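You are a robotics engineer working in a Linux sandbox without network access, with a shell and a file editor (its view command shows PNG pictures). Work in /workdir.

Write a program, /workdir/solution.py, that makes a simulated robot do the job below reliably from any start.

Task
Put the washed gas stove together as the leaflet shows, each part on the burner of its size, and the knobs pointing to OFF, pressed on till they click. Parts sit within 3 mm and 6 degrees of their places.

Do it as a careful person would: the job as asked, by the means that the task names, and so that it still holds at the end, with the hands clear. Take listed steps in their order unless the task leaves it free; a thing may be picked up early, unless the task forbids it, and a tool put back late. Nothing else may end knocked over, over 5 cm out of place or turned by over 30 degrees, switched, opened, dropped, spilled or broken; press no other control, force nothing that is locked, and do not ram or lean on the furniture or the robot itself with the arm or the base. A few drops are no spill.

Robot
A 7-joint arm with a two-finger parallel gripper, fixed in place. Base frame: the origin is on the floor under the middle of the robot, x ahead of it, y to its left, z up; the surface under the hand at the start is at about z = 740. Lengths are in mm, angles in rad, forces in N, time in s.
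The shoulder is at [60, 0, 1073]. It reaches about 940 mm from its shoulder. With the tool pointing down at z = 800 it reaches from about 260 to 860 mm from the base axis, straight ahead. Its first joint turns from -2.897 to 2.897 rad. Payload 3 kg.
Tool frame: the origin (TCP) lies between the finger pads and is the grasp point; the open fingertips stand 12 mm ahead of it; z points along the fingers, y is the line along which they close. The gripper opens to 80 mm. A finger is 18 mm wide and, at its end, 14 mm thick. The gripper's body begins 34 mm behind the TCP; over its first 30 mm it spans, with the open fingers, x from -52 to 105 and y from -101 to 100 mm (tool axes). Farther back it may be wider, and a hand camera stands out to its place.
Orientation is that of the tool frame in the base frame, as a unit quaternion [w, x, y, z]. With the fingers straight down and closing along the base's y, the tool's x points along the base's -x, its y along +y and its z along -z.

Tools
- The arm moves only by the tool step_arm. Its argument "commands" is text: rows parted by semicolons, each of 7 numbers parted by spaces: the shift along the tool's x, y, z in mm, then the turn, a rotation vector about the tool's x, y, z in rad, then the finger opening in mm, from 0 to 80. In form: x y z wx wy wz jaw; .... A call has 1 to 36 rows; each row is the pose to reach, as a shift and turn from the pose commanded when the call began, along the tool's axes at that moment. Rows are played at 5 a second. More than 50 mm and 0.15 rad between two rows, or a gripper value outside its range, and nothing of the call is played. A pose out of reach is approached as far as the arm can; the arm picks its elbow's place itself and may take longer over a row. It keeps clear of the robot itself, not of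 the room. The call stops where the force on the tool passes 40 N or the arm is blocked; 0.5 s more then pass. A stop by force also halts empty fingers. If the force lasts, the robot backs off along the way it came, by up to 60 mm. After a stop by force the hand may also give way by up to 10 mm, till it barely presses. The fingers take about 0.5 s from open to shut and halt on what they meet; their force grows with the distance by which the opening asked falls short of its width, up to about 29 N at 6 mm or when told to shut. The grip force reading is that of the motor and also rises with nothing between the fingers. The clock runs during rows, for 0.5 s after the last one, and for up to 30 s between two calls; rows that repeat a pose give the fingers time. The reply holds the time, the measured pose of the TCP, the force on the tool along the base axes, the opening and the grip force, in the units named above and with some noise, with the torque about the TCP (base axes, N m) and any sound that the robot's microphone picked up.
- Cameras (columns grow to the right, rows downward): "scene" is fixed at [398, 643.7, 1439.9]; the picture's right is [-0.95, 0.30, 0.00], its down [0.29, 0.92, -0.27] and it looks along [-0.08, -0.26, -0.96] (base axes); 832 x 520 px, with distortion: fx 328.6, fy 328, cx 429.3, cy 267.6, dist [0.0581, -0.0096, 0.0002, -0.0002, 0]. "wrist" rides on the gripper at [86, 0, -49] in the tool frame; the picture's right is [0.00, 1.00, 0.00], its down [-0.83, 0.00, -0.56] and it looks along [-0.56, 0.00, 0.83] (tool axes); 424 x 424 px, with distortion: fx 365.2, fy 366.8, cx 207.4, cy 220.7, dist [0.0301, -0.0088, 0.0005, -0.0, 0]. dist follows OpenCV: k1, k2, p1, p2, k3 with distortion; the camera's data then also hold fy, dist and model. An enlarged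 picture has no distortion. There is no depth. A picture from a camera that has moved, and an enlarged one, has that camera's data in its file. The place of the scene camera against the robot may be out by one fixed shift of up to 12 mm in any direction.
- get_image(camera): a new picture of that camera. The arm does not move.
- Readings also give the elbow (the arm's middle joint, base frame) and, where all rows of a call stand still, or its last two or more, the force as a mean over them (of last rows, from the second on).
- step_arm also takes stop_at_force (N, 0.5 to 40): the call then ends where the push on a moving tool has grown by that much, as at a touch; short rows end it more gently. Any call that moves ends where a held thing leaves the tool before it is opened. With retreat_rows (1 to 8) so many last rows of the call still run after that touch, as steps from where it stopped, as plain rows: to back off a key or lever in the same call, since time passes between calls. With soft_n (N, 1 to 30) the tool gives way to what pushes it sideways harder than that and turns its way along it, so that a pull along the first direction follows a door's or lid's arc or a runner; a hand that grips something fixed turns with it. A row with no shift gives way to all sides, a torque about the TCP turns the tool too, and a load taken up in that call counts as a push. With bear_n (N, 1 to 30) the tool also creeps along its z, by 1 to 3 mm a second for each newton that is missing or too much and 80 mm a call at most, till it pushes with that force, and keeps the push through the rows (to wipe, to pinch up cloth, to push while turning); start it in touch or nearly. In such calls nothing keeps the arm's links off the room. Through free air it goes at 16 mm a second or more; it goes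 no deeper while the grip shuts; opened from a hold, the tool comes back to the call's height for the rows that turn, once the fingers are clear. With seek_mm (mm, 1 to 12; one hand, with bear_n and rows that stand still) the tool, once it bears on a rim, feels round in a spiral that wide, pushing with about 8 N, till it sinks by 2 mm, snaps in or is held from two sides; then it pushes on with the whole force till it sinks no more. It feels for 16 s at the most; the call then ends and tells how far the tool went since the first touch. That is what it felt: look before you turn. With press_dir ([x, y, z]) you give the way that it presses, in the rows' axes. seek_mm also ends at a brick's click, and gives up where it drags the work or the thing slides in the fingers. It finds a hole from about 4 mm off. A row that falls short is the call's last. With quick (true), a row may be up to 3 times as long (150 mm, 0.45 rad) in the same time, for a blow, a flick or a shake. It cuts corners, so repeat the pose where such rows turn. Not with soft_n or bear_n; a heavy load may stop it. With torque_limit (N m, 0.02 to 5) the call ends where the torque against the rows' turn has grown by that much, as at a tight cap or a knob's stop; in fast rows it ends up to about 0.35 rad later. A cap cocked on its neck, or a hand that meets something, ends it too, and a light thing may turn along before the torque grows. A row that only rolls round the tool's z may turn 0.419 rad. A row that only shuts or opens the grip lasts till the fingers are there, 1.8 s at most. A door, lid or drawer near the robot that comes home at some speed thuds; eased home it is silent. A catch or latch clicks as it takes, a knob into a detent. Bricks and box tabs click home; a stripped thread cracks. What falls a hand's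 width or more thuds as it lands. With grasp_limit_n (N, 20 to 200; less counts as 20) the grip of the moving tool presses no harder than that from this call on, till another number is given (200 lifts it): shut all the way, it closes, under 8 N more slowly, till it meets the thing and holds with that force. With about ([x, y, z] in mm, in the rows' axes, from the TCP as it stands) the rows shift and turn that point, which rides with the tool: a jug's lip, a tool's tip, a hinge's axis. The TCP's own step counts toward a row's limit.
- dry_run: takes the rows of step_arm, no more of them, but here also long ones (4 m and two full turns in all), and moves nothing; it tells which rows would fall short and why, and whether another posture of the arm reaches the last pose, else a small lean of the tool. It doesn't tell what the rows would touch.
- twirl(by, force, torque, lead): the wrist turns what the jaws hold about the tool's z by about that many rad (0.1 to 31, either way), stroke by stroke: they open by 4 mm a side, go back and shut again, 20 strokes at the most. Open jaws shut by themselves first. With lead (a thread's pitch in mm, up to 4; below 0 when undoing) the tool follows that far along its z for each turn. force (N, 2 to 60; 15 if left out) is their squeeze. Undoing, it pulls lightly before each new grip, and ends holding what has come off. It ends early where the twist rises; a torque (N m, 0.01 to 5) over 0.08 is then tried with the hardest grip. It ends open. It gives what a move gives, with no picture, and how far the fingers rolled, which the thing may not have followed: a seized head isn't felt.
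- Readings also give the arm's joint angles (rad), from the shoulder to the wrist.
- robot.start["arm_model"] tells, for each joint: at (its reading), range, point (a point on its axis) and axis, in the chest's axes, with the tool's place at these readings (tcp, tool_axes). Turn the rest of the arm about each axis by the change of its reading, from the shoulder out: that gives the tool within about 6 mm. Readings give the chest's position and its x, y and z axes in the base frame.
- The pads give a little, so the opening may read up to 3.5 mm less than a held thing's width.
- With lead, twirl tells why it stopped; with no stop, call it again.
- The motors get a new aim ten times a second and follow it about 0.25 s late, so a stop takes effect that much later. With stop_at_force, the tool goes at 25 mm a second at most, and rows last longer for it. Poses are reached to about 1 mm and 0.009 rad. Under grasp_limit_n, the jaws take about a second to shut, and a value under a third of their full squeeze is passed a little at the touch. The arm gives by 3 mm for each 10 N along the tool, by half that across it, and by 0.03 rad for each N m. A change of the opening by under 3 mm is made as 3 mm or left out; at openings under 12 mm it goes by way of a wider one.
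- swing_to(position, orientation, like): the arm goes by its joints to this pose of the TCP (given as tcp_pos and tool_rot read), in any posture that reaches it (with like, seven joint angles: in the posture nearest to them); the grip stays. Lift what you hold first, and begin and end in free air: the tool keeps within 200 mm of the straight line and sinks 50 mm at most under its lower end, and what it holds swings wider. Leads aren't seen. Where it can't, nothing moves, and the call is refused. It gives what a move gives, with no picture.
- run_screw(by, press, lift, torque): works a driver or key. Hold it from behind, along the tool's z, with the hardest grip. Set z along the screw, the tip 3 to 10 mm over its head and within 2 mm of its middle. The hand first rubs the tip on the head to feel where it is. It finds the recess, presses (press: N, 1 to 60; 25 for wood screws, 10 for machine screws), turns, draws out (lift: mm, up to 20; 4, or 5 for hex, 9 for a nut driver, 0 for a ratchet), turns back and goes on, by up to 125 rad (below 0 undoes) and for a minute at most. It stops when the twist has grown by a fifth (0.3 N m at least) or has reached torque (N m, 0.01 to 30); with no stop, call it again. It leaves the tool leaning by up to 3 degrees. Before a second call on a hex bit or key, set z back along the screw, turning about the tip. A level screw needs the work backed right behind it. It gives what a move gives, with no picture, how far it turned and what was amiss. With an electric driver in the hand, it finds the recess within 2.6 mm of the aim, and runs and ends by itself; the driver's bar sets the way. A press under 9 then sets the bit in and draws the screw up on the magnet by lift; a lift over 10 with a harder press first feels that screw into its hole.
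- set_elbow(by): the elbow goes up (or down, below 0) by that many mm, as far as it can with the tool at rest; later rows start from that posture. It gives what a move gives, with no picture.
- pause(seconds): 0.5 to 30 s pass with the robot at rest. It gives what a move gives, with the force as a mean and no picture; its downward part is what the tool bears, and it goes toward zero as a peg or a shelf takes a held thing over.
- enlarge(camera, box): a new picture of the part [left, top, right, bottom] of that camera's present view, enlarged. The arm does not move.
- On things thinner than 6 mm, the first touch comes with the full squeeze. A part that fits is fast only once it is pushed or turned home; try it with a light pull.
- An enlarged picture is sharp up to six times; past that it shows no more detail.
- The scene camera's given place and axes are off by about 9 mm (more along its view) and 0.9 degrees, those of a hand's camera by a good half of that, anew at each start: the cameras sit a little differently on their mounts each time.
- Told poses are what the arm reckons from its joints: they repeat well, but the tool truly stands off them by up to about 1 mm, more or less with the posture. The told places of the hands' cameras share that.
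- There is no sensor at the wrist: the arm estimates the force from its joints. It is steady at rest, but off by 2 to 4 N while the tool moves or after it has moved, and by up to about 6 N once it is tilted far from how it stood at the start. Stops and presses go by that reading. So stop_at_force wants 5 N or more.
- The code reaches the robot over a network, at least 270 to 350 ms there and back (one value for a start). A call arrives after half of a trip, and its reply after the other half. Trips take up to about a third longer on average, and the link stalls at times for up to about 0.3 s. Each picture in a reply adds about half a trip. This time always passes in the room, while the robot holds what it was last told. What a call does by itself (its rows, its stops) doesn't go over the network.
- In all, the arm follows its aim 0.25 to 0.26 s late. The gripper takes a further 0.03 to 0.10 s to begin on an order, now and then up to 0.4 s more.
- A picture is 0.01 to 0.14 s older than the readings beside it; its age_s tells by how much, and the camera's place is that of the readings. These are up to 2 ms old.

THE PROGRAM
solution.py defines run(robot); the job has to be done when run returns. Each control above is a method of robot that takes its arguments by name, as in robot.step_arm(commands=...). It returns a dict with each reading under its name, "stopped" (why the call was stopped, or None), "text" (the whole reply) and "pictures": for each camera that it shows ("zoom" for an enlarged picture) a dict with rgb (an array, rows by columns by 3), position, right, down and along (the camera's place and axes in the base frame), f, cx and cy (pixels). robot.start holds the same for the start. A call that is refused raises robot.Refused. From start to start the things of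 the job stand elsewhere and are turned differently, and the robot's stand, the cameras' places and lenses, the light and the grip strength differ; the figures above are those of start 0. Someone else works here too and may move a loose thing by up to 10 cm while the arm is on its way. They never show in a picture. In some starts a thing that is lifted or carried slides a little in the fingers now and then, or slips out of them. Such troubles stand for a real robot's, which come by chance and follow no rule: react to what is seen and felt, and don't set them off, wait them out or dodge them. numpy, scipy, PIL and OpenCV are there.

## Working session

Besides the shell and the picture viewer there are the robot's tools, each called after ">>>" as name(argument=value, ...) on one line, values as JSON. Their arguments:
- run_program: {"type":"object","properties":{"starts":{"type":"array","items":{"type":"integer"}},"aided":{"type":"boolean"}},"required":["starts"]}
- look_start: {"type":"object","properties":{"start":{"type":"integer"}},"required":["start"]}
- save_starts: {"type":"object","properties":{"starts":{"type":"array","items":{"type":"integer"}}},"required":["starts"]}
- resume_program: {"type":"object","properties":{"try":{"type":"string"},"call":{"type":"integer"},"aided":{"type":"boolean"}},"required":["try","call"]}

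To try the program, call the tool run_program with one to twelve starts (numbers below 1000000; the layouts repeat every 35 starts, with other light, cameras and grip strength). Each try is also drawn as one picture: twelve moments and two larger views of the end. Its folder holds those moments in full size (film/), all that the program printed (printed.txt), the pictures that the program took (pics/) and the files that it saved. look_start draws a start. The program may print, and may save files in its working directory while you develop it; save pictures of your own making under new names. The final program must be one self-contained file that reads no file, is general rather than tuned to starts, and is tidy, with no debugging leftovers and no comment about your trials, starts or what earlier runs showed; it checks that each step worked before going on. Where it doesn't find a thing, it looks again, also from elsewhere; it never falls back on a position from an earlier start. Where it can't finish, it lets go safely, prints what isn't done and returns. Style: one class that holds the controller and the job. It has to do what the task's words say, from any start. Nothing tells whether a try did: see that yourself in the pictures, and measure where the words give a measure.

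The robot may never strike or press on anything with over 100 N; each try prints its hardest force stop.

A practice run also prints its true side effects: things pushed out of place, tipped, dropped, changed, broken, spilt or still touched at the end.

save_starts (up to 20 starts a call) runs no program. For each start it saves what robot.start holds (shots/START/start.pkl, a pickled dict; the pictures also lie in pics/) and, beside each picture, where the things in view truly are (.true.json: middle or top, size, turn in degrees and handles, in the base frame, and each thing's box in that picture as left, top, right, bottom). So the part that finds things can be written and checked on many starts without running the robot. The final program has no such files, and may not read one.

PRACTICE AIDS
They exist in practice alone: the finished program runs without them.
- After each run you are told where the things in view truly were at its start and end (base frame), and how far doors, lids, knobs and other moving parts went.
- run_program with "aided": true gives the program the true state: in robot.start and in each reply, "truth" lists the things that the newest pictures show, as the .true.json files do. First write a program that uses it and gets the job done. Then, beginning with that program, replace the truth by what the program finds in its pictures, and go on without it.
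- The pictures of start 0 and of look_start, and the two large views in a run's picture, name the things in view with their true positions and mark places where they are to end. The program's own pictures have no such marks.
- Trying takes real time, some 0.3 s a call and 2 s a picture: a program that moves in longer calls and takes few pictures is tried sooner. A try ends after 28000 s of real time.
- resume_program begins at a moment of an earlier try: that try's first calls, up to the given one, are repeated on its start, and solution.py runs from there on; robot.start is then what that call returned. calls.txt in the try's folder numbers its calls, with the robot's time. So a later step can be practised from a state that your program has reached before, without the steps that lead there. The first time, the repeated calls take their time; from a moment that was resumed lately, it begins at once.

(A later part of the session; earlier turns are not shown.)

View /workdir/tmp/a.png

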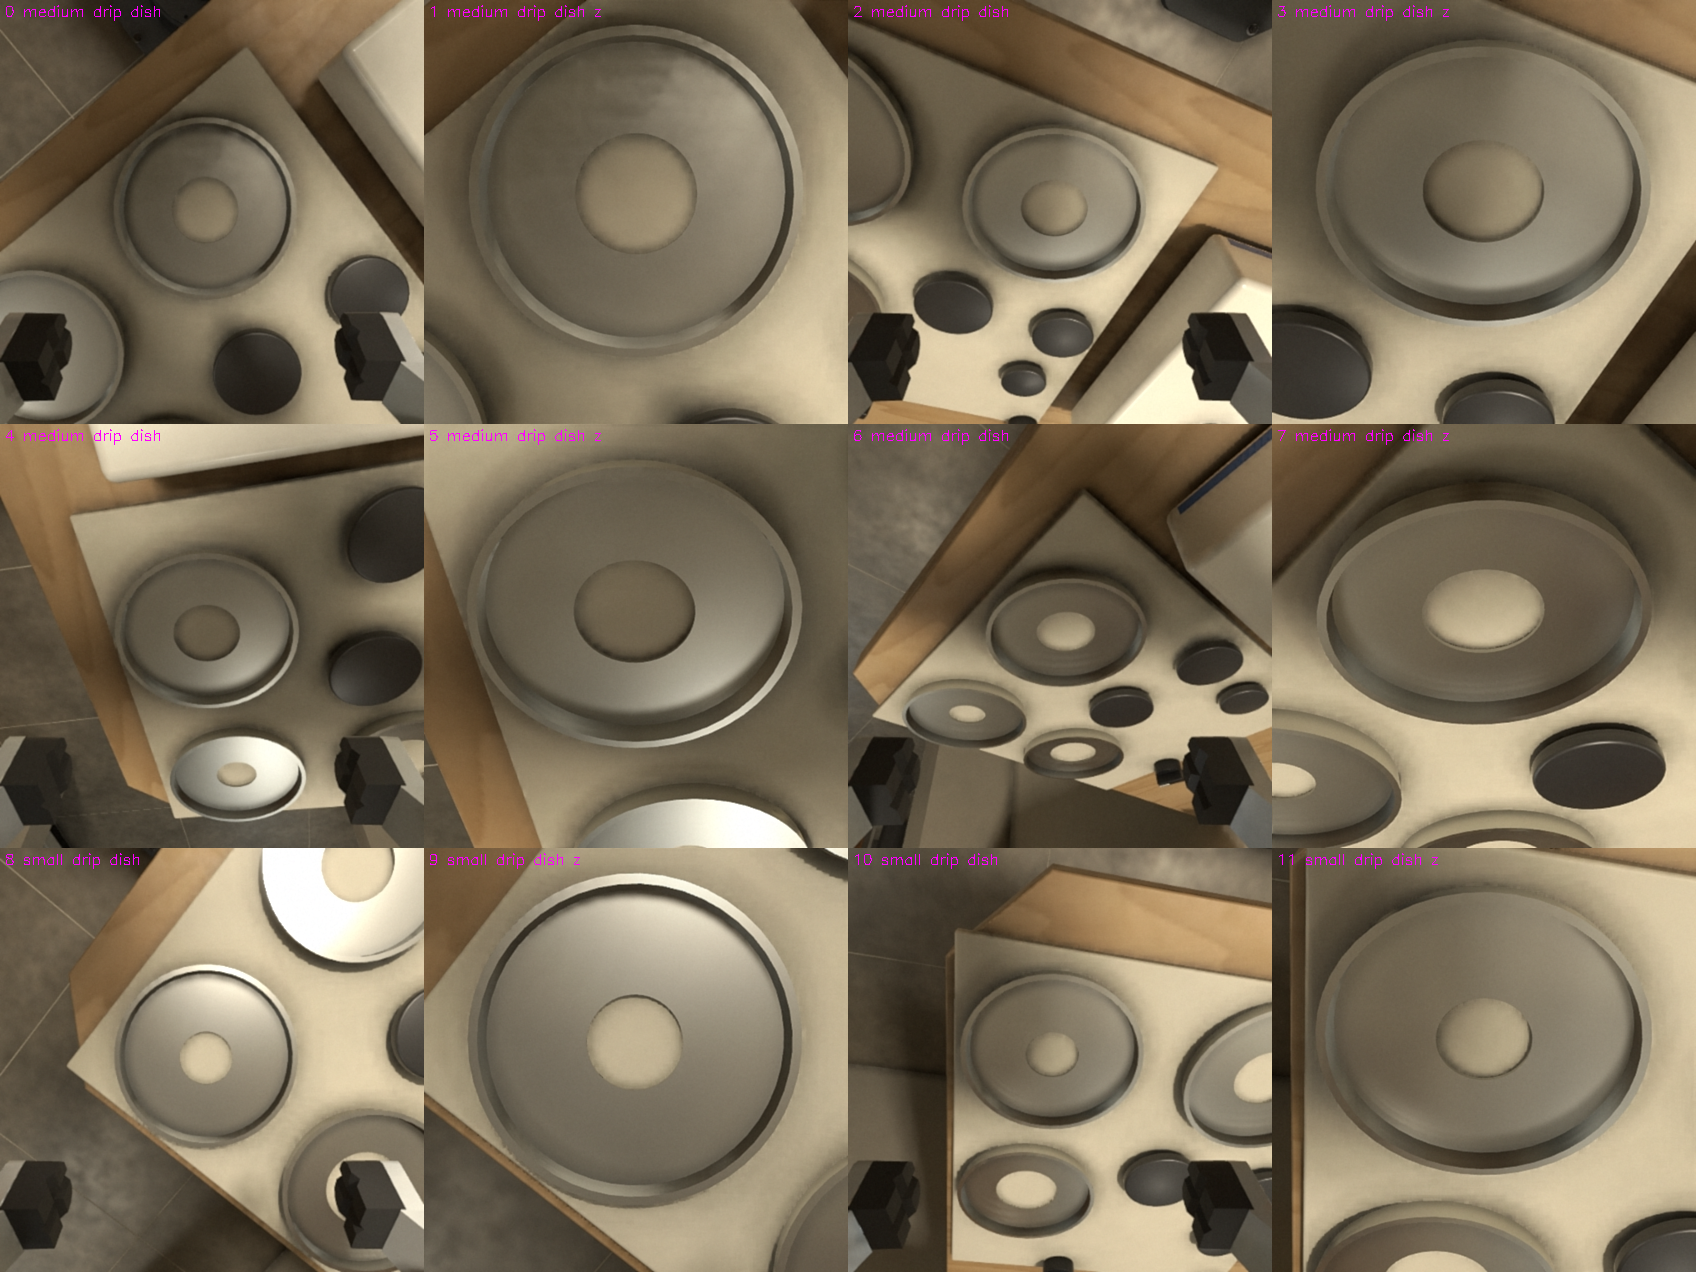

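```bash
cd /workdir; python - <<'E'
import pickle,cv2,numpy as np
L=pickle.load(open('runs/010_start9/log.pkl','rb'))
M=pickle.load(open('runs/008_start9/log.pkl','rb'))
ims=[l[1]['rgb'] for l in L]+[M[i][1]['rgb'] for i in (34,42)]
cv2.imwrite('tmp/a.png',np.vstack([np.hstack(ims[i:i+4]) for i in range(0,12,4)])[...,::-1])
E
```

```text
(no output)
```

View /workdir/tmp/a.png

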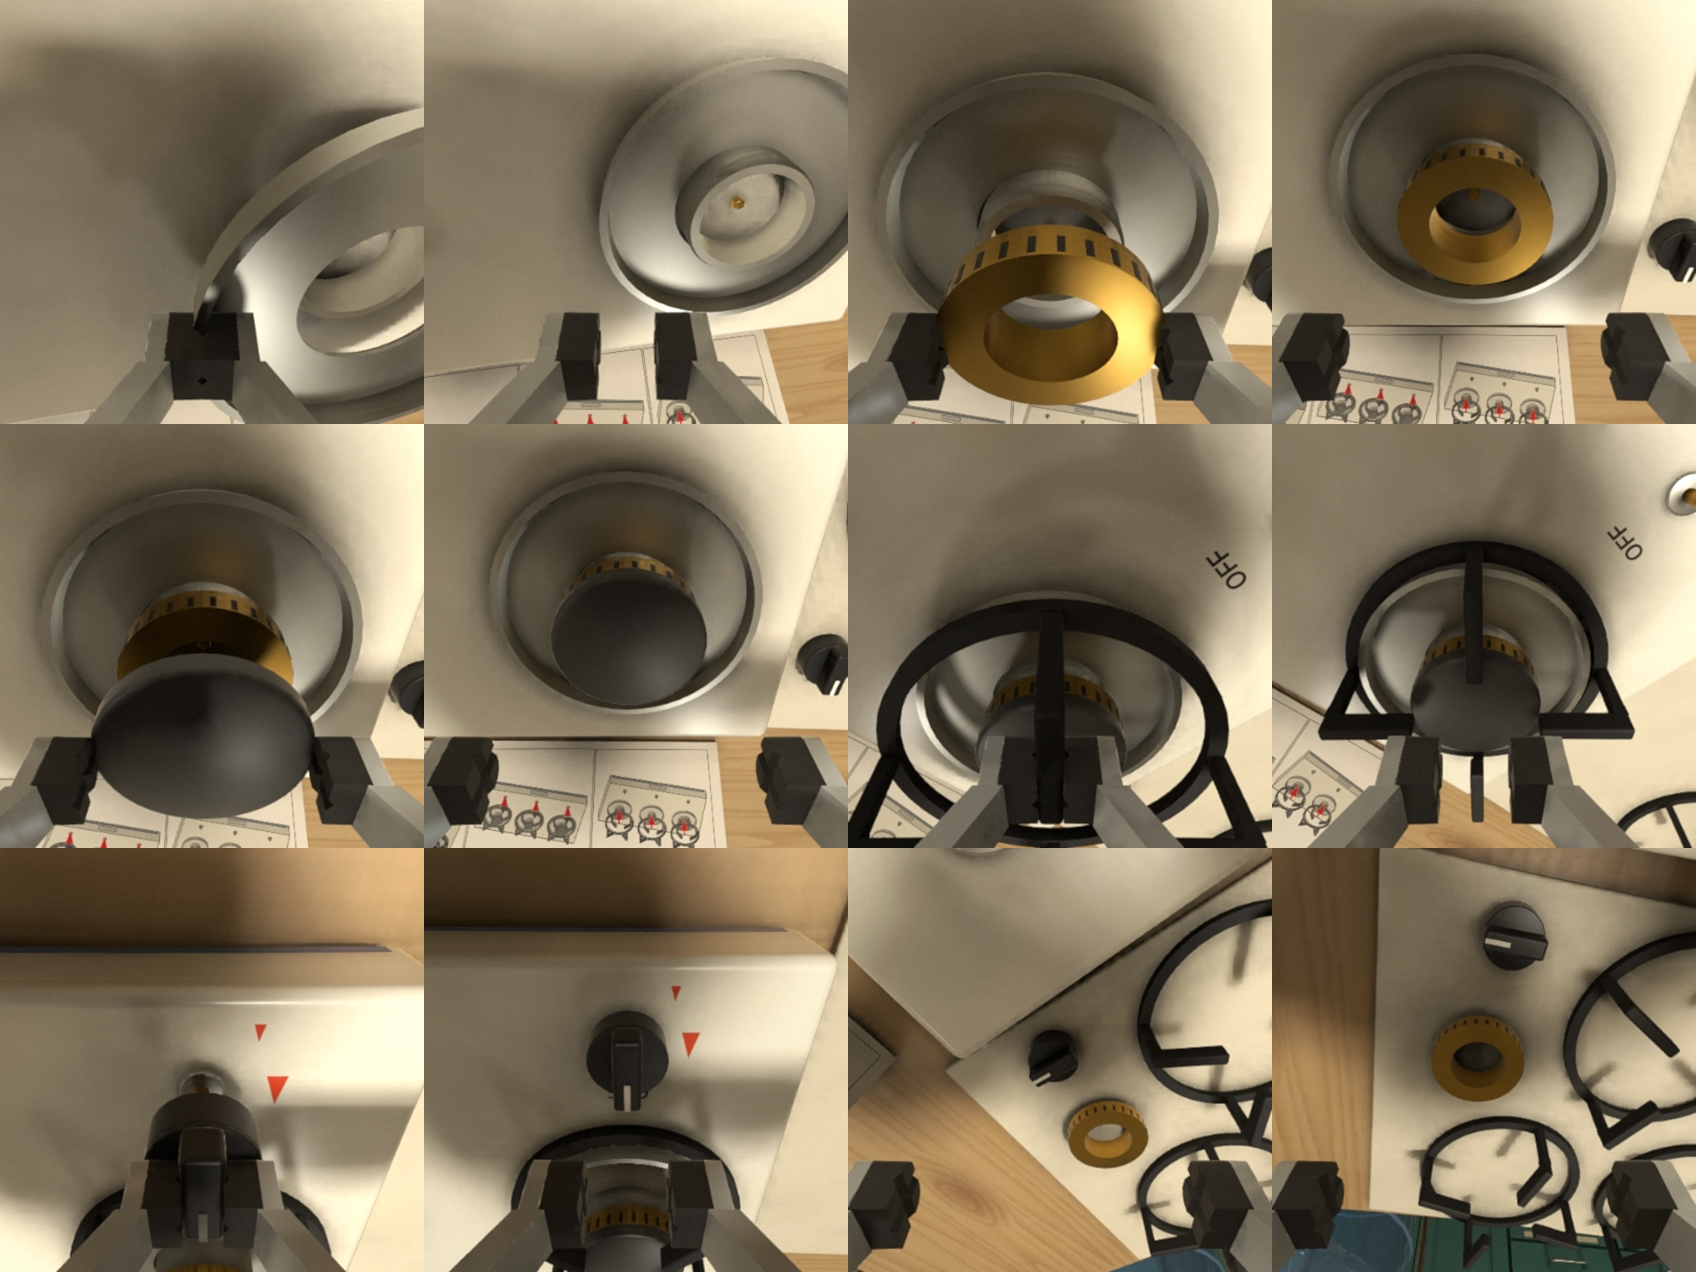

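```bash
cd /workdir; python - <<'E'
import pickle,json,numpy as np
np.set_printoptions(suppress=True,precision=3,linewidth=200)
s=pickle.load(open('shots/0/start.pkl','rb'))
print(s.keys())
am=s['arm_model']; print(json.dumps(am,default=lambda o:o.tolist())[:1800])
c=s['pictures']['wrist']; print({k:v for k,v in c.items() if k!='rgb'})
for i in range(35):
    s=pickle.load(open(f'shots/{i}/start.pkl','rb'))
    T=json.load(open(f'shots/{i}/pics/000_scene.true.json'))['things']
    st=[t for t in T if t['name']=='gas stove'][0]
    a=np.radians(st['yaw']); R=np.array([[np.cos(a),-np.sin(a)],[np.sin(a),np.cos(a)]]); o=np.array(st['centre'][:2])+R@[0,26]
    d=[np.linalg.norm(o+R@[x,-130]-[60,0]) for x in(-170,0,170)]
    print(i,s['tcp_pos'],s['tool_rot'],o.round(),st['yaw'],'stem r',np.round(d),len(T), s.get('chest position'))
E
head -20 runs/010_start9/calls.txt; ls runs/010_start9
```

```text
dict_keys(['stopped', 'text', 't', 'tcp_pos', 'tool_rot', 'ft_force', 'moment', 'width', 'gripper_force', 'joint angles', 'elbow', 'chest position', 'chest axes', 'pictures', 'arm_model'])
{"at": [1.37584, -0.51103, 0.03683, 2.68117, 0.02199, 0.97145, 1.39591], "range": [[-2.86234, 2.86234], [-1.72788, 1.72788], [-2.86234, 2.86234], [0.10472, 3.03687], [-2.86234, 2.86234], [-0.57596, 3.12414], [-3.64774, 2.07694]], "point": [[60.0, 0.0, 0.0], [60.0, 0.0, 0.0], [30.1, -151.6, 275.6], [41.0, -80.5, 316.0], [102.6, 277.8, 167.4], [102.6, 277.8, 167.4], [117.9, 364.5, 60.3]], "axis": [[0.0, 0.0, 1.0], [-0.9811, 0.1937, 0.0], [-0.0947, -0.4798, 0.8723], [-0.9866, 0.1621, -0.018], [0.1438, 0.8129, -0.5643], [-0.9847, 0.1743, 0.0001], [-0.0001, -0.0002, -1.0]], "slides": [false, false, false, false, false, false, false], "tcp": [117.9, 364.5, -39.7], "tool_axes": [[-1.0, 0.0003, 0.0001],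 [0.0003, 1.0, -0.0002], [-0.0001, -0.0002, -1.0]]}
{'position': array([  32. ,  364.5, 1083. ]), 'right': array([0., 1., 0.]), 'down': array([ 0.827, -0.   ,  0.563]), 'along': array([ 0.563,  0.   , -0.827]), 'f': 365.2, 'cx': 207.4, 'cy': 220.7, 'fy': 366.8, 'dist': array([ 0.03 , -0.009,  0.001, -0.   ,  0.   ]), 'model': 'radial', 'age_s': 0.037}
0 [117.9, 364.4, 1033.3] [0.0, 0.0, 1.0, 0.0] [435. 407.] -45.0 stem r [465. 424. 448.] 16 [0.0, 0.2, 1072.9]
1 [453.2, 93.4, 1087.9] [0.001, 0.0, 1.0, 0.0] [452. 419.] -44.0 stem r [478. 444. 472.] 16 [-0.1, -0.1, 1073.0]
2 [395.3, 241.2, 1044.7] [0.0, -0.001, 1.0, 0.0] [435. 336.] -45.0 stem r [400. 374. 422.] 16 [0.1, -0.0, 1072.9]
3 [151.4, 393.0, 1061.3] [0.0, 0.001, 1.0, 0.0] [431. 327.] -44.0 stem r [385. 365. 419.] 16 [-0.1, -0.1, 1072.9]
4 [158.8, 383.3, 1021.1] [0.0, -0.001, 1.0, 0.0] [435. 336.] -45.0 stem r [400. 374. 422.] 16 [0.0, -0.1, 1073.1]
5 [234.6, 450.7, 1029.7] [0.0, -0.001, 1.0, 0.002] [435. 336.] -45.0 stem r [400. 374. 422.] 16 [0.1, -0.0, 1072.9]
6 [464.6, 189.7, 1049.6] [0.001, 0.0, 1.0, 0.001] [470. 301.] -45.0 stem r [385. 381. 448.] 16 [-0.1, 0.0, 1073.0]
7 [374.6, -22.6, 1073.2] [0.0, 0.0, 1.0, 0.0] [496. -70.] -90.0 stem r [322. 314. 389.] 16 [-0.2, 0.1, 1073.0]
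8 [458.5, 15.3, 1043.3] [0.0, 0.0, 1.0, 0.0] [429. 323.] -45.0 stem r [385. 361. 413.] 16 [-0.1, 0.2, 1073.0]
9 [479.0, 76.5, 1053.5] [0.0, 0.0, 1.0, 0.0] [514.  78.] -90.0 stem r [408. 333. 337.] 16 [-0.2, 0.0, 1073.1]
10 [467.8, -33.2, 1015.8] [0.0, 0.0, 1.0, 0.0] [419. 388.] -45.0 stem r [442. 399. 426.] 16 [-0.1, -0.0, 1073.1]
11 [170.1, 494.0, 1016.2] [0.0, 0.0, 1.0, 0.0] [435. 336.] -45.0 stem r [400. 374. 422.] 16 [-0.0, 0.1, 1072.8]
12 [412.4, 255.3, 1045.7] [-0.001, 0.0, 1.0, 0.0] [435. 407.] -45.0 stem r [465. 424. 448.] 16 [0.1, -0.1, 1073.0]
13 [220.7, -308.9, 1117.9] [0.0, 0.001, 1.0, 0.0] [ 496. -170.] -90.0 stem r [306. 350. 457.] 16 [0.1, 0.0, 1073.0]
14 [420.3, 79.1, 1040.7] [0.0, 0.0, 1.0, 0.0] [496.  80.] -90.0 stem r [395. 316. 319.] 16 [0.0, 0.1, 1072.9]
15 [339.5, 377.9, 1080.2] [0.0, 0.0, 1.0, 0.0] [496.  80.] -90.0 stem r [395. 316. 319.] 16 [-0.1, 0.0, 1073.1]
16 [382.0, 299.2, 1040.1] [0.0, 0.0, 1.0, 0.0] [471. 301.] -45.0 stem r [385. 382. 449.] 16 [-0.0, -0.0, 1073.1]
17 [303.2, 470.6, 1117.9] [0.0, 0.0, 1.0, 0.0] [435. 336.] -45.0 stem r [400. 374. 422.] 16 [0.1, -0.0, 1073.0]
18 [420.5, -113.4, 1012.2] [-0.001, -0.001, 1.0, 0.0] [554. 311.] -45.0 stem r [442. 458. 532.] 16 [-0.0, -0.1, 1073.0]
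19 [176.4, 335.6, 1120.1] [0.0, 0.0, 1.0, 0.0] [435. 407.] -45.0 stem r [465. 424. 448.] 16 [0.0, 0.1, 1072.9]
20 [361.9, 426.9, 1036.7] [0.0, 0.001, 1.0, 0.0] [435. 336.] -45.0 stem r [400. 374. 422.] 16 [0.0, 0.0, 1073.0]
21 [505.5, 123.2, 1016.1] [0.0, -0.001, 1.0, 0.0] [419. 389.] -45.0 stem r [443. 400. 426.] 16 [-0.0, 0.0, 1073.0]
22 [236.4, -367.8, 1010.7] [0.0, 0.0, 1.0, 0.0] [ 496. -170.] -90.0 stem r [306. 350. 457.] 16 [0.1, 0.0, 1073.0]
23 [65.3, 385.2, 1030.7] [0.0, 0.0, 1.0, 0.0] [435. 336.] -45.0 stem r [400. 374. 422.] 16 [-0.1, -0.0, 1073.1]
24 [469.9, -165.4, 1027.2] [-0.001, 0.001, 1.0, 0.001] [496. -70.] -90.0 stem r [322. 314. 389.] 16 [-0.1, -0.0, 1072.8]
25 [84.2, 372.9, 1030.0] [0.0, 0.0, 1.0, -0.001] [457. 354.] -45.0 stem r [425. 403. 449.] 16 [-0.0, 0.0, 1072.9]
26 [480.3, 135.2, 1019.1] [0.001, 0.0, 1.0, 0.0] [435. 407.] -45.0 stem r [465. 424. 448.] 16 [0.2, -0.1, 1073.2]
27 [410.1, 258.9, 1053.2] [0.0, 0.0, 1.0, 0.0] [506. 336.] -45.0 stem r [433. 431. 491.] 16 [0.1, -0.0, 1073.0]
28 [493.5, -157.6, 1082.5] [0.0, 0.0, 1.0, 0.0] [496.  80.] -90.0 stem r [395. 316. 319.] 16 [0.0, -0.0, 1073.0]
29 [509.4, 39.2, 1112.8] [0.0, 0.001, 1.0, 0.0] [496.  80.] -90.0 stem r [395. 316. 319.] 16 [0.0, 0.0, 1073.1]
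30 [47.2, 399.1, 1055.9] [0.0, 0.0, 1.0, 0.0] [435. 407.] -45.0 stem r [465. 424. 448.] 16 [0.0, -0.2, 1073.0]
31 [445.9, 334.0, 1050.5] [0.0, 0.0, 1.0, 0.0] [546.  30.] -90.0 stem r [408. 357. 383.] 16 [-0.0, 0.1, 1073.0]
32 [491.9, 64.2, 1017.4] [0.0, 0.0, 1.0, 0.0] [435. 407.] -45.0 stem r [465. 424. 448.] 16 [-0.0, 0.1, 1073.1]
33 [459.5, 222.7, 1056.0] [-0.001, 0.0, 1.0, -0.001] [506. 265.] -45.0 stem r [376. 395. 478.] 16 [0.0, 0.0, 1073.0]
34 [480.3, 3.1, 1027.1] [0.0, -0.001, 1.0, -0.001] [445. 410.] -45.0 stem r [472. 433. 459.] 16 [-0.0, 0.1, 1073.2]
1 3.7 s step_arm
2 5.1 s step_arm
3 8.0 s step_arm
4 9.8 s step_arm
5 12.3 s step_arm
6 13.5 s step_arm
7 15.2 s step_arm
8 17.3 s step_arm
9 22.7 s step_arm
10 24.1 s step_arm
11 24.5 s get_image
12 28.7 s step_arm
13 30.7 s step_arm
14 32.2 s step_arm
15 33.9 s step_arm
16 34.2 s get_image
17 35.6 s step_arm
18 39.0 s step_arm
19 40.8 s step_arm
20 43.3 s step_arm
calls.txt
film
film.png
log.pkl
pics
printed.txt
solution.py
```

```bash
cd /workdir; df -h . | tail -1; ls runs/010_start9/pics | head; cat runs/010_start9/pics/$(ls runs/010_start9/pics | grep json | head -1) | head -c 700; echo; du -sh runs/010_start9; grep -h -i -o "'[^']*reach[^']*'" runs/*/printed.txt | head -5; grep -h -i "stopped" runs/*/printed.txt | head -8 | cut -c1-400
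```

```text
/dev/vda        252G  1.7G   80G   3% /
000_scene.json
000_scene.png
000_wrist.json
000_wrist.png
015_wrist.json
015_wrist.png
022_wrist.json
022_wrist.png
035_wrist.json
035_wrist.png
{"position": [235.2, -493.9, 1285.2], "right": [0.3757, -0.9267, 0.0], "down": [-0.6961, -0.2822, -0.6602], "along": [0.6118, 0.248, -0.7511], "f": 275.6, "cx": 429.3, "cy": 267.6, "fy": 275.1, "dist": [0.0581, -0.0096, 0.0002, -0.0002, 0], "model": "radial", "age_s": 0.02}
13M	runs/010_start9
'out of reach, approached as far as the arm can: row 7 (row 7: joint 4 at its end (1 is at the shoulder); short by 6.0 mm and 0.052 rad)'
'out of reach, approached as far as the arm can: row 3 (row 3: the arm is stretched; short by 23.0 mm and 0.07 rad)'
dict_keys(['stopped', 'text', 'taken', 'truth', 'pictures']) taken
go [458. 158. 800.] err [ 0.1 -0.6 18.4] [ 0.    -0.002 -0.004] stopped in row 8: the force on the tool passed its limit at 40 N (the readings are from after the stop); the commanded pose is now the measured one [-0.8, 0.4, 0.3] 0.0 ['stops so far: 1, the hardest at 40 N', 'stopped in row 8: the force on the tool passed its limit at 40 N (the readings are from after the stop); the commanded pose i
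go [458.  -2. 800.] err [-0.6  0.3 18.4] [-0.002 -0.002 -0.006] stopped in row 8: the force on the tool passed its limit at 129 N (the readings are from after the stop); the commanded pose is now the measured one [-1.9, -0.9, 3.3] 0.0 ['stops so far: 2, the hardest at 129 N', 'stopped in row 8: the force on the tool passed its limit at 129 N (the readings are from after the stop); the commanded po
near z 843.4 err [-0.2  1.8 19.9] [0.7, 3.9, -0.7] [0.09, 0.13, -0.03] 0.0 38.6 ['stopped in row 7: the force on the tool changed by as much as was asked; the commanded pose now lies on the ro']
down z 821.9 err [0.3 0.1 2.9] [-0.7, 1.0, -0.5] [0.13, 0.08, 0.05] 0.0 38.6 ["stopped in row 6: the force on the tool changed by as much as was asked; the commanded pose now lies on the row's line, as far along as the tool got"]
near z 842.2 err [0.9 0.  2.2] [0.1, 0.3, -0.2] [-0.06, 0.02, 0.06] 60.5 35.5 ["stopped in row 16: the force on the tool changed by as much as was asked; the commanded pose now lies on the row's line, as far along as the tool got"]
down z 842.1 err [1.  0.  6.6] [0.0, 1.0, -0.7] [-0.02, -0.03, 0.05] 60.5 35.4 ["stopped in row 6: the force on the tool changed by as much as was asked; the commanded pose now lies on the row's line, as far along as the tool got"]
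near z 852.7 err [0.4 0.1 2.7] [0.2, -0.2, 0.4] [0.09, -0.03, 0.02] 64.2 38.6 ["stopped in row 16: the force on the tool changed by as much as was asked; the commanded pose now lies on the row's line, as far along as the tool got"]
```

```bash
mkdir -p /workdir/src && cd /workdir && cat > src/head.py <<'E'
"""Puts the washed gas stove together: dishes, crowns, caps, pan supports, then the knobs.

Everything is found with the wrist camera, which is first calibrated on the red flame marks of
the stove. Parts are located by fitting their shapes to the edges in the pictures: where they
lie, in the fingers, and once more on their seats. Grips and paths are checked against a height
map of the surroundings and against the reach of the arm.

Poses are 4 x 4 matrices in the base frame, lengths in mm. The stove's frame has its origin on
the top plate under the middle burner, x to the right and y to the back. A part's frame has its
origin under the middle of the part and z up; a knob points along its y.
"""
from itertools import product
from types import SimpleNamespace

import cv2
import numpy as np
from scipy.ndimage import map_coordinates, maximum_filter
from scipy.optimize import least_squares
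from scipy.spatial.transform import Rotation

COUNTER_Z = 740.0
STOVE_HEIGHT = 66.0
BOARD_HEIGHT = 8.0
BURNERS = {"large": -170.0, "small": 0.0, "medium": 170.0}
SOCKET_RADIUS = {"large": 28.0, "small": 18.0, "medium": 23.0}
STEM_Y = -130.0
FLAME_MARKS = np.array([[x + dx, y, 0.0] for x in BURNERS.values()
                        for dx, y in ((-29.5, -131.0), (-21.0, -155.8))])
SHOULDER = np.array([60.0, 0.0, 1073.0])
DOWN = np.diag([-1.0, 1.0, -1.0, 1.0])
MAP_CORNER, MAP_CELL, MAP_SIZE = np.array([-500.0, -1100.0]), 2.0, (1150, 900)
MARGINS = ((15, 0.0), (10, 0.6), (6, 2.0), (4, 5.0), (2, 12.0))
DEG = np.pi / 180


def shift(x=0.0, y=0.0, z=0.0):
    pose = np.eye(4)
    pose[:3, 3] = x, y, z
    return pose


def turn(x=0.0, y=0.0, z=0.0):
    pose = np.eye(4)
    pose[:3, :3] = cv2.Rodrigues(np.array([x, y, z], float))[0]
    return pose


def nudge(change):
    return shift(*change[:3]) @ turn(*change[3:6])


def difference(start, end):
    """The shift and rotation vector that lead from one pose to the other, in the first's axes."""
    step = np.linalg.inv(start) @ end
    return np.r_[step[:3, 3], Rotation.from_matrix(step[:3, :3]).as_rotvec()]


def apply(pose, points):
    return np.asarray(points, float) @ pose[:3, :3].T + pose[:3, 3]


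def unit(vectors):
    return vectors / (np.linalg.norm(vectors, axis=-1, keepdims=True) + 1e-12)


def wrap(angle):
    return (angle + np.pi) % (2 * np.pi) - np.pi


def block(xs, ys, zs):
    return np.array(list(product(xs, ys, zs)), float)


def circle(radius, z, angles):
    return np.c_[radius * np.cos(angles), radius * np.sin(angles), np.full(len(angles), z)]


class Unfinished(Exception):
    """A step of the job could not be done."""


E
cat > src/c_motion.py <<'E'
class StoveAssembler:
    """Holds the controller and the job."""

    def __init__(self, robot):
        self.robot = robot
        self.note(robot.start)
        self.aim = self.tool.copy()
        self.jaw = float(np.clip(self.width, 0, 80))
        self.mount = np.linalg.inv(self.tool) @ self.told_camera(robot.start["pictures"]["wrist"])
        self.camera_error = np.zeros(6)
        self.stove = None
        self.leaflet = None
        self.mark_sightings = []
        self.parts = []
        self.held = None
        self.shapes = {}
        self.hand_clouds = {}

    # ------------------------------------------------------------------ moving

    def note(self, reply):
        w, x, y, z = reply["tool_rot"]
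        self.tool = shift(*reply["tcp_pos"])
        self.tool[:3, :3] = Rotation.from_quat([x, y, z, w]).as_matrix()
        self.width = reply["width"]
        self.force = np.array(reply["ft_force"])
        self.reply = reply

    def play(self, poses, pressing=False, **options):
        """Moves through the poses, one to a row; tells whether the last one was reached."""
        for first in range(0, len(poses), 36):
            rows = poses[first:first + 36]
            commands = "; ".join(" ".join(f"{v:.4f}" for v in (*difference(self.aim, pose), self.jaw))
                                 for pose in rows)
            self.note(self.robot.step_arm(commands=commands, **options))
            if self.reply["stopped"] or "out of reach" in self.reply["text"]:
                self.aim = self.tool.copy()
                return False
            # The robot keeps its own commanded pose; this copy is drawn gently to the readings.
            far = np.linalg.norm(rows[-1][:3, 3] - self.aim[:3, 3]) > 100
            gain = 0.0 if pressing else 0.6 if far else 0.2
            self.aim = rows[-1] @ nudge(gain * difference(rows[-1], self.tool))
        return True

    @staticmethod
    def heading(pose):
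        """Splits a tool pose into the yaw that the last joint can take and the remaining lean."""
        azimuth = np.arctan2(pose[1, 3], pose[0, 3] - SHOULDER[0])
        yaw = np.arctan2(-pose[1, 0] - pose[0, 1], pose[1, 1] - pose[0, 0])
        yaw = azimuth + 0.78 + wrap(yaw - azimuth - 0.78)
        return yaw, difference(turn(z=yaw) @ DOWN, pose)[3:]

    def line(self, start, end, step=30.0, eased=True):
        """Poses along a straight line, at most a step apart, that keeps away from the shoulder."""
        (yaw0, lean0), (yaw1, lean1) = self.heading(start), self.heading(end)
        span = max(np.linalg.norm(end[:3, 3] - start[:3, 3]) / step,
                   (abs(yaw1 - yaw0) + np.linalg.norm(lean1 - lean0)) / 0.11)
        if eased:
            speeds = np.ones(int(span) + 3)
            speeds[[0, 1, -2, -1]] = 0.3, 0.7, 0.7, 0.3
        else:
            speeds = np.ones(int(span) + 1)
        nearest = min(380.0, *(np.linalg.norm(pose[:2, 3] - SHOULDER[:2]) for pose in (start, end)))
        poses = []
        for s in np.cumsum(speeds) / speeds.sum():
            place = (1 - s) * start[:3, 3] + s * end[:3, 3]
            away = place[:2] - SHOULDER[:2]
            place[:2] += unit(away) * max(0.0, nearest - np.linalg.norm(away))
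            poses.append(shift(*place) @ turn(z=(1 - s) * yaw0 + s * yaw1) @ DOWN
                         @ turn(*((1 - s) * lean0 + s * lean1)))
        return poses

    def glide(self, goal, step=30.0, **options):
        return self.play(self.line(self.aim, goal, step, step > 5) + [goal], **options)

    def route(self, start, goal, cloud, ground):
        """Up, across and down, no higher than the hand and its load need to clear everything."""
        level = -np.inf
        for pose in self.line(start, goal, 15.0):
            points = apply(pose, cloud)
            level = max(level, pose[2, 3] + np.max(self.height_at(ground, points) - points[:, 2]) + 14)
        above = [shift(z=max(0.0, level - pose[2, 3])) @ pose for pose in (start, goal)]
        corners = [start, *above, goal]
        return [pose for a, b in zip(corners, corners[1:]) if np.abs(a - b).max() > 1e-3
                for pose in self.line(a, b, 28.0 if self.held else 42.0)] + [goal]

    def travel(self, goal):
        cloud = np.vstack(self.hand_cloud(max(self.width, self.jaw)))
        if self.held:
            cloud = np.vstack([cloud, apply(self.held.in_hand, np.vstack(self.shape(self.held).pieces))])
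        return self.play(self.route(self.aim, goal, cloud, self.height_maps(self.held)[0]))

    def grip(self, opening):
        self.jaw = float(opening)
        self.play([self.aim] * 3, pressing=True)

    # ------------------------------------------------------------------ reach and clearance

    @staticmethod
    def strain(poses):
        """How near each tool pose takes the arm to its limits; infinite beyond them."""
        along, facing = poses[:, :3, 2], -poses[:, :3, 0]
        flange = poses[:, :3, 3] - 207 * along - SHOULDER
        forearm = unit(flange * [1, 1, 0]) - [0, 0, 0.5]
        for _ in range(4):
            offset = unit(forearm - along * np.sum(forearm * along, 1, keepdims=True))
            wrist = flange - 88 * offset
            span = np.linalg.norm(wrist, axis=1)
            slope = (np.arcsin(wrist[:, 2] / span) - 0.2116
                     - np.arccos(np.clip((span ** 2 + 47624) / (785.6 * span), -1, 1)))[:, None]
            outward = unit(wrist * [1, 1, 0])
            forearm = outward * np.cos(slope) + [0, 0, 1] * np.sin(slope)
        under = outward * np.sin(slope) - [0, 0, 1] * np.cos(slope)
        twist = np.arctan2(np.abs(np.sum(np.cross(forearm, under) * along, 1)), np.sum(under * along, 1))
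        bend = np.arccos(np.clip(np.sum(forearm * along, 1), -1, 1))
        roll = np.arctan2(np.sum(np.cross(offset, facing) * along, 1), np.sum(offset * facing, 1))
        slack = np.array([(709 - span) / 25, (span - 213) / 30, (bend - 0.22) / 0.3, (2.7 - bend) / 0.4,
                          (1.3 - twist) / 0.6, (2.72 - np.abs(wrap(roll + 0.785))) / 0.4,
                          (1085 - poses[:, 2, 3]) / 5])
        return np.where(slack.min(0) < 0, np.inf, 3 * np.sum(np.clip(1 - slack, 0, 1) ** 2, 0))

    @staticmethod
    def finger_blocks(opening):
        half = opening / 2
        return [np.vstack([block((-10, 10), (side * half, side * (half + thick)), [z])
                           for z, thick in ((12, 14), (-34, 26))]) for side in (-1, 1)]

    def hand_cloud(self, opening):
        """Points on the fingers, and on the rest of the hand, in the tool's frame."""
        def skin(corners, spacing):
            edges = corners[[1, 2, 4]] - corners[0]
            counts = np.ceil(np.linalg.norm(edges, axis=1) / spacing).astype(int) + 1
            grid = block(*(np.linspace(0, 1, n) for n in counts[::-1]))
            grid = grid[((grid == 0) | (grid == 1)).any(1)]
            weights = np.prod(np.where(block(*[(0, 1)] * 3)[None], grid[:, None], 1 - grid[:, None]), 2)
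            return weights @ corners

        opening = round(opening)
        if opening not in self.hand_clouds:
            body = [skin(block(*box), spacing) for *box, spacing in (
                ((-20, 20), (-102, 102), (-34, -55), 7), ((-28, 28), (-102, 102), (-55, -105), 12),
                ((-53, -20), (-18, 18), (-48, -88), 8), ((74, 106), (-18, 18), (-43, -85), 8),
                ((20, 76), (-16, 16), (-62, -100), 10))]
            body += [circle(radius, z, np.arange(0, 360, 15) * DEG)
                     for radius, z in ((50, -110), (60, -140), (65, -180), (80, -220), (90, -270))]
            self.hand_clouds[opening] = (np.vstack([skin(c, 5) for c in self.finger_blocks(opening)]),
                                         np.vstack(body))
        return self.hand_clouds[opening]

    def fixtures(self):
        """Convex blocks for the stove, the leaflet and the fitted back of the counter."""
        if self.stove is None:
            return [block((-500, 1300), (-1100, 1200), [COUNTER_Z + 160])]
        blocks = [block((-262, 262), (-172, 102), [0]), block((195, 215), (100, 122), [-25]),
                  block((-900, 900), (480, 900), [500]), block((470, 900), (275, 480), [220])]
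        for size, x in BURNERS.items():
            blocks += [circle(radius, z, np.arange(0, 360, 20) * DEG) + [x, y, 0]
                       for radius, y, z in ((SOCKET_RADIUS[size], 0, 18), (3, STEM_Y, 15))]
        foot, half = (shift(y=125), 270) if self.leaflet is None else (self.leaflet, 216)
        blocks += [apply(foot, block((-half, half), (y, 240), [min(2.1 * (y + 6), 280) - STOVE_HEIGHT]))
                   for y in range(0, 138, 6)]
        return [apply(self.stove, corners) for corners in blocks]

    def height_maps(self, without=None):
        """The top of everything but one part, widened by each of the margins."""
        blocks = self.fixtures() + [apply(part.pose, piece) for part in self.parts
                                    if part is not without and part.pose is not None
                                    for piece in self.shape(part).pieces]
        heights = np.full(MAP_SIZE, self.board_level(), np.float32)
        for corners in sorted(blocks, key=lambda corners: corners[:, 2].max()):
            self.fill(heights, (corners[:, :2] - MAP_CORNER) / MAP_CELL, corners[:, 2].max())
        sizes = (2 * int(margin / MAP_CELL) + 1 for margin, _ in MARGINS)
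        return [cv2.dilate(heights, cv2.getStructuringElement(cv2.MORPH_ELLIPSE, (n, n))) for n in sizes]

    def board_level(self):
        return BOARD_HEIGHT + (COUNTER_Z if self.stove is None else self.stove[2, 3] - STOVE_HEIGHT)

    @staticmethod
    def fill(canvas, corners, value):
        hull = cv2.convexHull(np.rint(np.clip(corners, -4000, 4000) * 16).astype(np.int32))
        cv2.fillConvexPoly(canvas, hull, float(value), shift=4)

    @staticmethod
    def height_at(heights, points):
        cell = np.rint((points[..., :2] - MAP_CORNER) / MAP_CELL).astype(int)
        return heights[cell[..., 1].clip(0, MAP_SIZE[0] - 1), cell[..., 0].clip(0, MAP_SIZE[1] - 1)]

    def crowding(self, pose, opening, maps):
        """How near the hand comes to other things on its way down to a pose."""
        fingers, body = (apply(pose, points) for points in self.hand_cloud(opening))
        for heights, (margin, cost) in zip(maps, MARGINS):
            if (np.all(fingers[:, 2] > self.height_at(heights, fingers) - 0.3)
                    and np.all(body[:, 2] > self.height_at(heights, body) + 1.5 + 0.6 * margin)):
                return cost
        return np.inf

    def cheapest(self, poses, costs, opening, maps):
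        """Of tool poses with their own costs, the best one that is in reach and clear of things."""
        costs = np.asarray(costs) + self.strain(np.array(poses))
        best, lowest = None, np.inf
        for i in np.argsort(costs):
            if costs[i] >= lowest:
                break
            cost = costs[i] + self.crowding(poses[i], opening, maps)
            if cost < lowest:
                best, lowest = i, cost
        return best, lowest

E
cat > src/c_stove.py <<'E'
    # ------------------------------------------------------------------ the camera

    @staticmethod
    def told_camera(picture):
        pose = shift(*picture["position"])
        axes = np.array([picture["right"], picture["down"], picture["along"]]).T
        pose[:3, :3] = Rotation.from_matrix(axes).as_matrix()
        return pose

    def camera(self, view):
        return view.told @ nudge(self.camera_error)

    @staticmethod
    def project(view, camera, points):
        """Array coordinates (column, row) of points in a picture."""
        local = (points - camera[:3, 3]) @ camera[:3, :3]
        x, y = np.moveaxis(local[..., :2] / np.maximum(local[..., 2:], 1.0), -1, 0)
        k1, k2, p1, p2 = view.dist[:4]
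        r2 = np.minimum(x * x + y * y, 2.0)
        scale = 1 + k1 * r2 + k2 * r2 * r2
        bent = np.stack([x * scale + 2 * p1 * x * y + p2 * (r2 + 2 * x * x),
                         y * scale + 2 * p2 * x * y + p1 * (r2 + 2 * y * y)], -1)
        return bent * view.focal + view.centre

    def cast(self, view, pixels, z):
        """Where the rays of pixels meet the level z."""
        matrix = np.array([[view.focal[0], 0, view.centre[0]], [0, view.focal[1], view.centre[1]], [0, 0, 1]])
        flat = cv2.undistortPoints(np.array(pixels, float).reshape(-1, 1, 2), matrix, view.dist)[:, 0]
        camera = self.camera(view)
        rays = np.c_[flat, np.ones(len(flat))] @ camera[:3, :3].T
        return camera[:3, 3] + rays * (z - camera[2, 3]) / np.minimum(rays[:, 2:], -0.05)

    def look(self):
        return self.view_of(self.robot.get_image(camera="wrist")["pictures"]["wrist"])

    def view_of(self, picture):
        logs = cv2.GaussianBlur(np.log(picture["rgb"].astype(np.float32) + 12), (0, 0), 0.8)
        view = SimpleNamespace(
            rgb=picture["rgb"], told=self.told_camera(picture), dist=np.array(picture["dist"], float),
            focal=np.array([picture["f"], picture["fy"]]), centre=np.array([picture["cx"], picture["cy"]]) - 0.5,
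            light=logs.mean(2), warmth=cv2.GaussianBlur(logs[..., 0] - logs[..., 2], (0, 0), 0.8))
        hidden = np.zeros(view.light.shape, np.uint8)
        for corners in self.finger_blocks(self.width):
            self.fill(hidden, self.project(view, self.mount @ nudge(self.camera_error), corners), 1)
        view.free = cv2.dilate(hidden, np.ones((13, 13), np.uint8)) == 0
        view.free[[0, 1, 2, -3, -2, -1]] = view.free[:, [0, 1, 2, -3, -2, -1]] = False
        return view

    def look_at(self, target, distance, tilt=20, yaw=0):
        """Takes a picture of a point from as near as may be to the wanted distance, tilt from the
        vertical and yaw against the arm's own direction (degrees)."""
        azimuth = np.arctan2(target[1], target[0] - SHOULDER[0])
        options = list(product(range(-90, 181, 15), (5, 12, 20, 27, 34, 42, 50), (1.0, 0.87, 0.75, 1.2)))
        back = np.linalg.inv(self.mount)
        poses = [shift(*target) @ turn(z=azimuth + a * DEG) @ DOWN @ turn(y=-t * DEG)
                 @ turn(z=np.pi / 2) @ shift(z=-distance * d) @ back for a, t, d in options]
        costs = [((a - yaw) / 30) ** 2 + ((t - tilt) / 12) ** 2 + ((d - 1) / 0.13) ** 2 for a, t, d in options]
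        best, _ = self.cheapest(poses, costs, 80, self.height_maps(self.held)[:1])
        if best is not None:
            self.travel(poses[best])
        return self.look()

    # ------------------------------------------------------------------ the stove

    @staticmethod
    def red_spots(view):
        """The middles of small red marks on an even ground."""
        colour = view.rgb.astype(np.float32) + 4
        ground = cv2.medianBlur(view.rgb, 31).astype(np.float32) + 4
        gain = np.log(colour / ground)
        red, yellow = gain[..., 0] - gain[..., 1], gain[..., 1] - gain[..., 2]
        count, labels, boxes, _ = cv2.connectedComponentsWithStats((red > 0.2).astype(np.uint8))
        spots = []
        for label in range(1, count):
            x, y, w, h, area = boxes[label]
            window = np.s_[max(y - 4, 0):y + h + 4, max(x - 4, 0):x + w + 4]
            blob = labels[window] == label
            if (not 5 <= area <= 900 or not view.free[window].all() or red[window][blob].max() < 0.35
                    or yellow[window][blob].mean() > 0.7 * red[window][blob].mean()):
                continue
            inside = cv2.dilate(blob.astype(np.uint8), np.ones((5, 5), np.uint8)) > 0
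            rows, columns = np.mgrid[window]
            basis, green = np.dstack([np.ones(blob.shape), columns - x, rows - y]), colour[window][..., 1]
            plane = basis @ np.linalg.lstsq(basis[~inside], green[~inside], rcond=None)[0]
            ink = np.clip(1 - green / plane, 0, None) * inside
            if np.std((green - plane)[~inside]) < 0.07 * plane.mean() and ink.sum() > 1:
                spots.append([np.sum(ink * columns) / ink.sum(), np.sum(ink * rows) / ink.sum()])
        return np.array(spots).reshape(-1, 2)

    def spots_on_plate(self, view):
        pixels = self.red_spots(view)
        level = self.board_level() - BOARD_HEIGHT + STOVE_HEIGHT
        return pixels, self.cast(view, pixels, level) if len(pixels) else np.zeros((0, 3))

    @staticmethod
    def stove_among(spots):
        """The pose of a stove that faces the robot and has five of its marks on the spots."""
        best, highest = None, 0.0
        for a, b in product(spots, repeat=2):
            for i, j in ((0, 2), (2, 4), (0, 4)):
                if abs(np.linalg.norm(b - a) / (FLAME_MARKS[j, 0] - FLAME_MARKS[i, 0]) - 1) > 0.1:
                    continue
                pose = (shift(*(a + b) / 2) @ turn(z=np.arctan2(b[1] - a[1], b[0] - a[0]))
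                        @ shift(*-(FLAME_MARKS[i] + FLAME_MARKS[j]) / 2))
                gaps = np.linalg.norm(apply(pose, FLAME_MARKS)[:, None] - spots, axis=2).min(1)
                score = np.sum(np.clip(1 - (gaps / 25) ** 2, 0, None))
                if np.sum(gaps < 14) >= 5 and pose[:2, 1] @ pose[:2, 3] > 0 and score > highest:
                    best, highest = pose, score
        return best

    def find_stove(self):
        spots = np.zeros((0, 3))
        for radius, azimuth in product((400, 520), (15, 42, -12, -39, 69, -66, 96)):
            target = SHOULDER + [radius * np.cos(azimuth * DEG), radius * np.sin(azimuth * DEG), 0]
            target[2] = COUNTER_Z + STOVE_HEIGHT
            spots = np.vstack([spots, self.spots_on_plate(self.look_at(target, 330, 20))[1]])
            found = self.stove_among(spots)
            if found is not None:
                self.stove = found
                return
        raise Unfinished("the stove was not found")

    def match_marks(self, view, reach):
        """Pairs the marks with spots in a picture, allowing for a common shift up to the reach."""
        pixels, spots = self.spots_on_plate(view)
        offsets = spots[None] - apply(self.stove, FLAME_MARKS)[:, None]
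        best = []
        for offset in sorted(offsets.reshape(-1, 3), key=np.linalg.norm):
            if np.linalg.norm(offset) < reach:
                gaps = np.linalg.norm(offsets - offset, axis=2)
                allowed = 4 + 0.06 * np.linalg.norm(spots - spots[gaps.min(0).argmin()], axis=1)
                pairs = [(mark, pixels[spot]) for mark, spot in np.argwhere(gaps < allowed)]
                if len(pairs) > max(len(best), 1):
                    best = pairs
        return SimpleNamespace(view=view, marks=[mark for mark, _ in best],
                               pixels=np.array([pixel for _, pixel in best])) if best else None

    def adjust(self, sightings, with_camera):
        """Fits the stove's pose, and the camera's place on the hand, to sightings of the marks."""
        def unpack(x):
            return self.stove @ nudge([*x[:3], 0, 0, x[3]]), x[4:] if with_camera else self.camera_error

        def misfit(x):
            stove, error = unpack(x)
            marks = apply(stove, FLAME_MARKS)
            gaps = [self.project(s.view, s.view.told @ nudge(error), marks[s.marks]) - s.pixels for s in sightings]
            priors = error * 0.3 / np.repeat([8, 0.01], 3) if with_camera else x[2:3] * 10
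            return np.r_[np.vstack(gaps).ravel(), priors]

        start = np.r_[np.zeros(4), self.camera_error if with_camera else []]
        for loss, scale in (("soft_l1", 2.0), ("cauchy", 0.6)):
            fit = least_squares(misfit, start, loss=loss, f_scale=scale, x_scale="jac")
            start = fit.x
        self.stove, self.camera_error = unpack(start)
        return np.median(np.abs(fit.fun))

    def calibrate(self):
        """Views the marks from many sides, till they agree on one stove and one camera."""
        sightings = []
        stations = ((-25, 320, 15, 0), (-110, 230, 34, -75), (60, 230, 20, -40), (60, 200, 40, 20),
                    (-110, 200, 12, 30), (-25, 280, 34, 90), (-25, 150, 34, 90), (60, 260, 30, 170),
                    (-110, 260, 42, 120), (-195, 130, 34, 0), (145, 130, 34, 0),
                    (-25, 280, 25, 50), (-110, 250, 25, -30), (60, 250, 25, 120), (-25, 200, 25, -60))
        for number, (x, distance, tilt, yaw) in enumerate(stations):
            view = self.look_at(apply(self.stove, [x, -140, 0]), distance, tilt, yaw)
            sighting = self.match_marks(view, 45)
            if sighting:
                sightings.append(sighting)
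                spread = self.adjust(sightings, True)
                if number >= 10 and len(sightings) >= 9 and spread < 0.5:
                    return
        raise Unfinished("the camera could not be calibrated on the stove's marks")

E
cat > src/c_tmp.py <<'E'
    def survey(self):
        views = []
        for x, y, d, t, a in ((470, -70, 380, 20, 0), (470, 130, 380, 20, 20), (310, 120, 380, 15, -20), (0,170,340,20,0),
                              (-330, 110, 380, 15, 20), (-470, 100, 380, 20, -20), (-440, -90, 380, 20, 0)):
            views.append(self.look_at(apply(self.stove, [x, y, -58]), d, t, a))

    def assemble(self):
        self.find_stove()
        self.calibrate()
        self.survey()


def run(robot):
    StoveAssembler(robot).assemble()
E
cat > src/debug.py <<'E'


# ---- development wrapper
import pickle, time, traceback, sys
np.set_printoptions(suppress=True, precision=2, linewidth=200)
class Spy:
    def __init__(s, robot):
        s.r = robot; s.start = robot.start; s.Refused = robot.Refused; s.truth = robot.start.get('truth'); s.calls = 0; s.t = 0
    def __getattr__(s, name):
        f = getattr(s.r, name)
        def g(**kw):
            o = f(**kw); s.calls += 1; s.t = o.get('t', s.t)
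            if o.get('truth') is not None and name in ('get_image', 'enlarge'): s.truth = o['truth']
            ex = [l[:170] for l in o['text'].split('\n')[7:] if not l.startswith(('joint', 'elbow', 'chest', 'stops so')) and 'changed by as much' not in l] if name == 'step_arm' else []
            if ex: print('   !', s.calls, sys._getframe(2).f_code.co_name, sys._getframe(3).f_code.co_name, ex, np.round(o['tcp_pos']))
            return o
        return g
class Debug(StoveAssembler):
    def __init__(s, robot):
        s.log = []; s.moves = []
        StoveAssembler.__init__(s, Spy(robot))
    def note(s, reply):
        StoveAssembler.note(s, reply)
        s.moves.append((s.robot.calls, s.tool.copy(), reply['joint angles'], reply['elbow'], reply['ft_force'], reply['width'], reply['stopped'], getattr(s, 'aim', None)))
    def view_of(s, picture):
        v = StoveAssembler.view_of(s, picture)
        p = dict(picture); p['rgb'] = cv2.imencode('.png', picture['rgb'])[1]
        f = sys._getframe(1); tags = []
        while f is not None and f.f_code.co_name != 'run': tags.append(f.f_code.co_name); f = f.f_back
        v.index = len(s.log)
        s.log.append(dict(tag='<'.join(tags[1:]), picture=p, truth=s.robot.truth, width=s.width, tool=s.tool.copy(), call=s.robot.calls, stove=s.stove, error=s.camera_error.copy(), mount=s.mount, leaflet=s.leaflet,
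                          parts=[dict(vars(q)) for q in s.parts], held=None if s.held is None else [q is s.held for q in s.parts].index(True)))
        return v
    def adjust(s, sightings, with_camera):
        e = StoveAssembler.adjust(s, sightings, with_camera); s.last_adjust = (len(sightings), sum(len(q.marks) for q in sightings), round(e, 3)); return e
    def calibrate(s):
        StoveAssembler.calibrate(s)
        print('calibrated', s.last_adjust, s.camera_error * [1, 1, 1, 1000, 1000, 1000], 'stove', s.stove[:3, 3], round(np.degrees(np.arctan2(s.stove[1, 0], s.stove[0, 0])), 2), 'pics', len(s.log))
#EXTRA
def run(robot):
    t0 = time.process_time(); d = Debug(robot)
    try: d.assemble()
    except Exception: print(traceback.format_exc())
    finally:
        pickle.dump(dict(log=d.log, moves=d.moves, stove=d.stove, error=d.camera_error), open('log.pkl', 'wb'))
        print('calls', d.robot.calls, 'pics', len(d.log), 'sim', d.robot.t, 'cpu', round(time.process_time() - t0))
E
cat src/head.py src/c_motion.py src/c_stove.py src/c_tmp.py src/debug.py > solution.py
python - <<'E'
import pickle,numpy as np,sys
sys.path.insert(0,'/workdir')
from solution import *
class Rb: 
    start=pickle.load(open('/workdir/shots/0/start.pkl','rb'))
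a=StoveAssembler(Rb)
print(a.mount.round(3)); print(a.heading(a.tool), a.strain(a.tool[None]))
p=shift(500,0,900)@turn(z=2.5)@DOWN@turn(y=-0.4); print(a.heading(p), a.strain(p[None]))
print((DOWN@turn(y=-34.2*DEG)@turn(z=np.pi/2)).round(3)); print((DOWN@a.mount).round(3))
f,b=a.hand_cloud(80); print(f.shape,b.shape,f.min(0),f.max(0),b.min(0),b.max(0))
E
```

```text
[[ -0.    -0.83  -0.56  85.9 ]
 [  1.    -0.     0.     0.1 ]
 [ -0.    -0.56   0.83 -49.7 ]
 [  0.     0.     0.     1.  ]]
(np.float64(0.0), array([0., 0., 0.])) [0.]
(np.float64(2.5), array([ 0. , -0.4, -0. ])) [0.]
[[-0.    0.83  0.56  0.  ]
 [ 1.    0.    0.    0.  ]
 [-0.    0.56 -0.83  0.  ]
 [ 0.    0.    0.    1.  ]]
[[  0.     0.83   0.56 -85.9 ]
 [  1.    -0.     0.     0.1 ]
 [  0.     0.56  -0.83  49.7 ]
 [  0.     0.     0.     1.  ]]
(332, 3) (1522, 3) [-10. -66. -34.] [10. 66. 12.] [ -90. -102. -270.] [106. 102. -34.]
```

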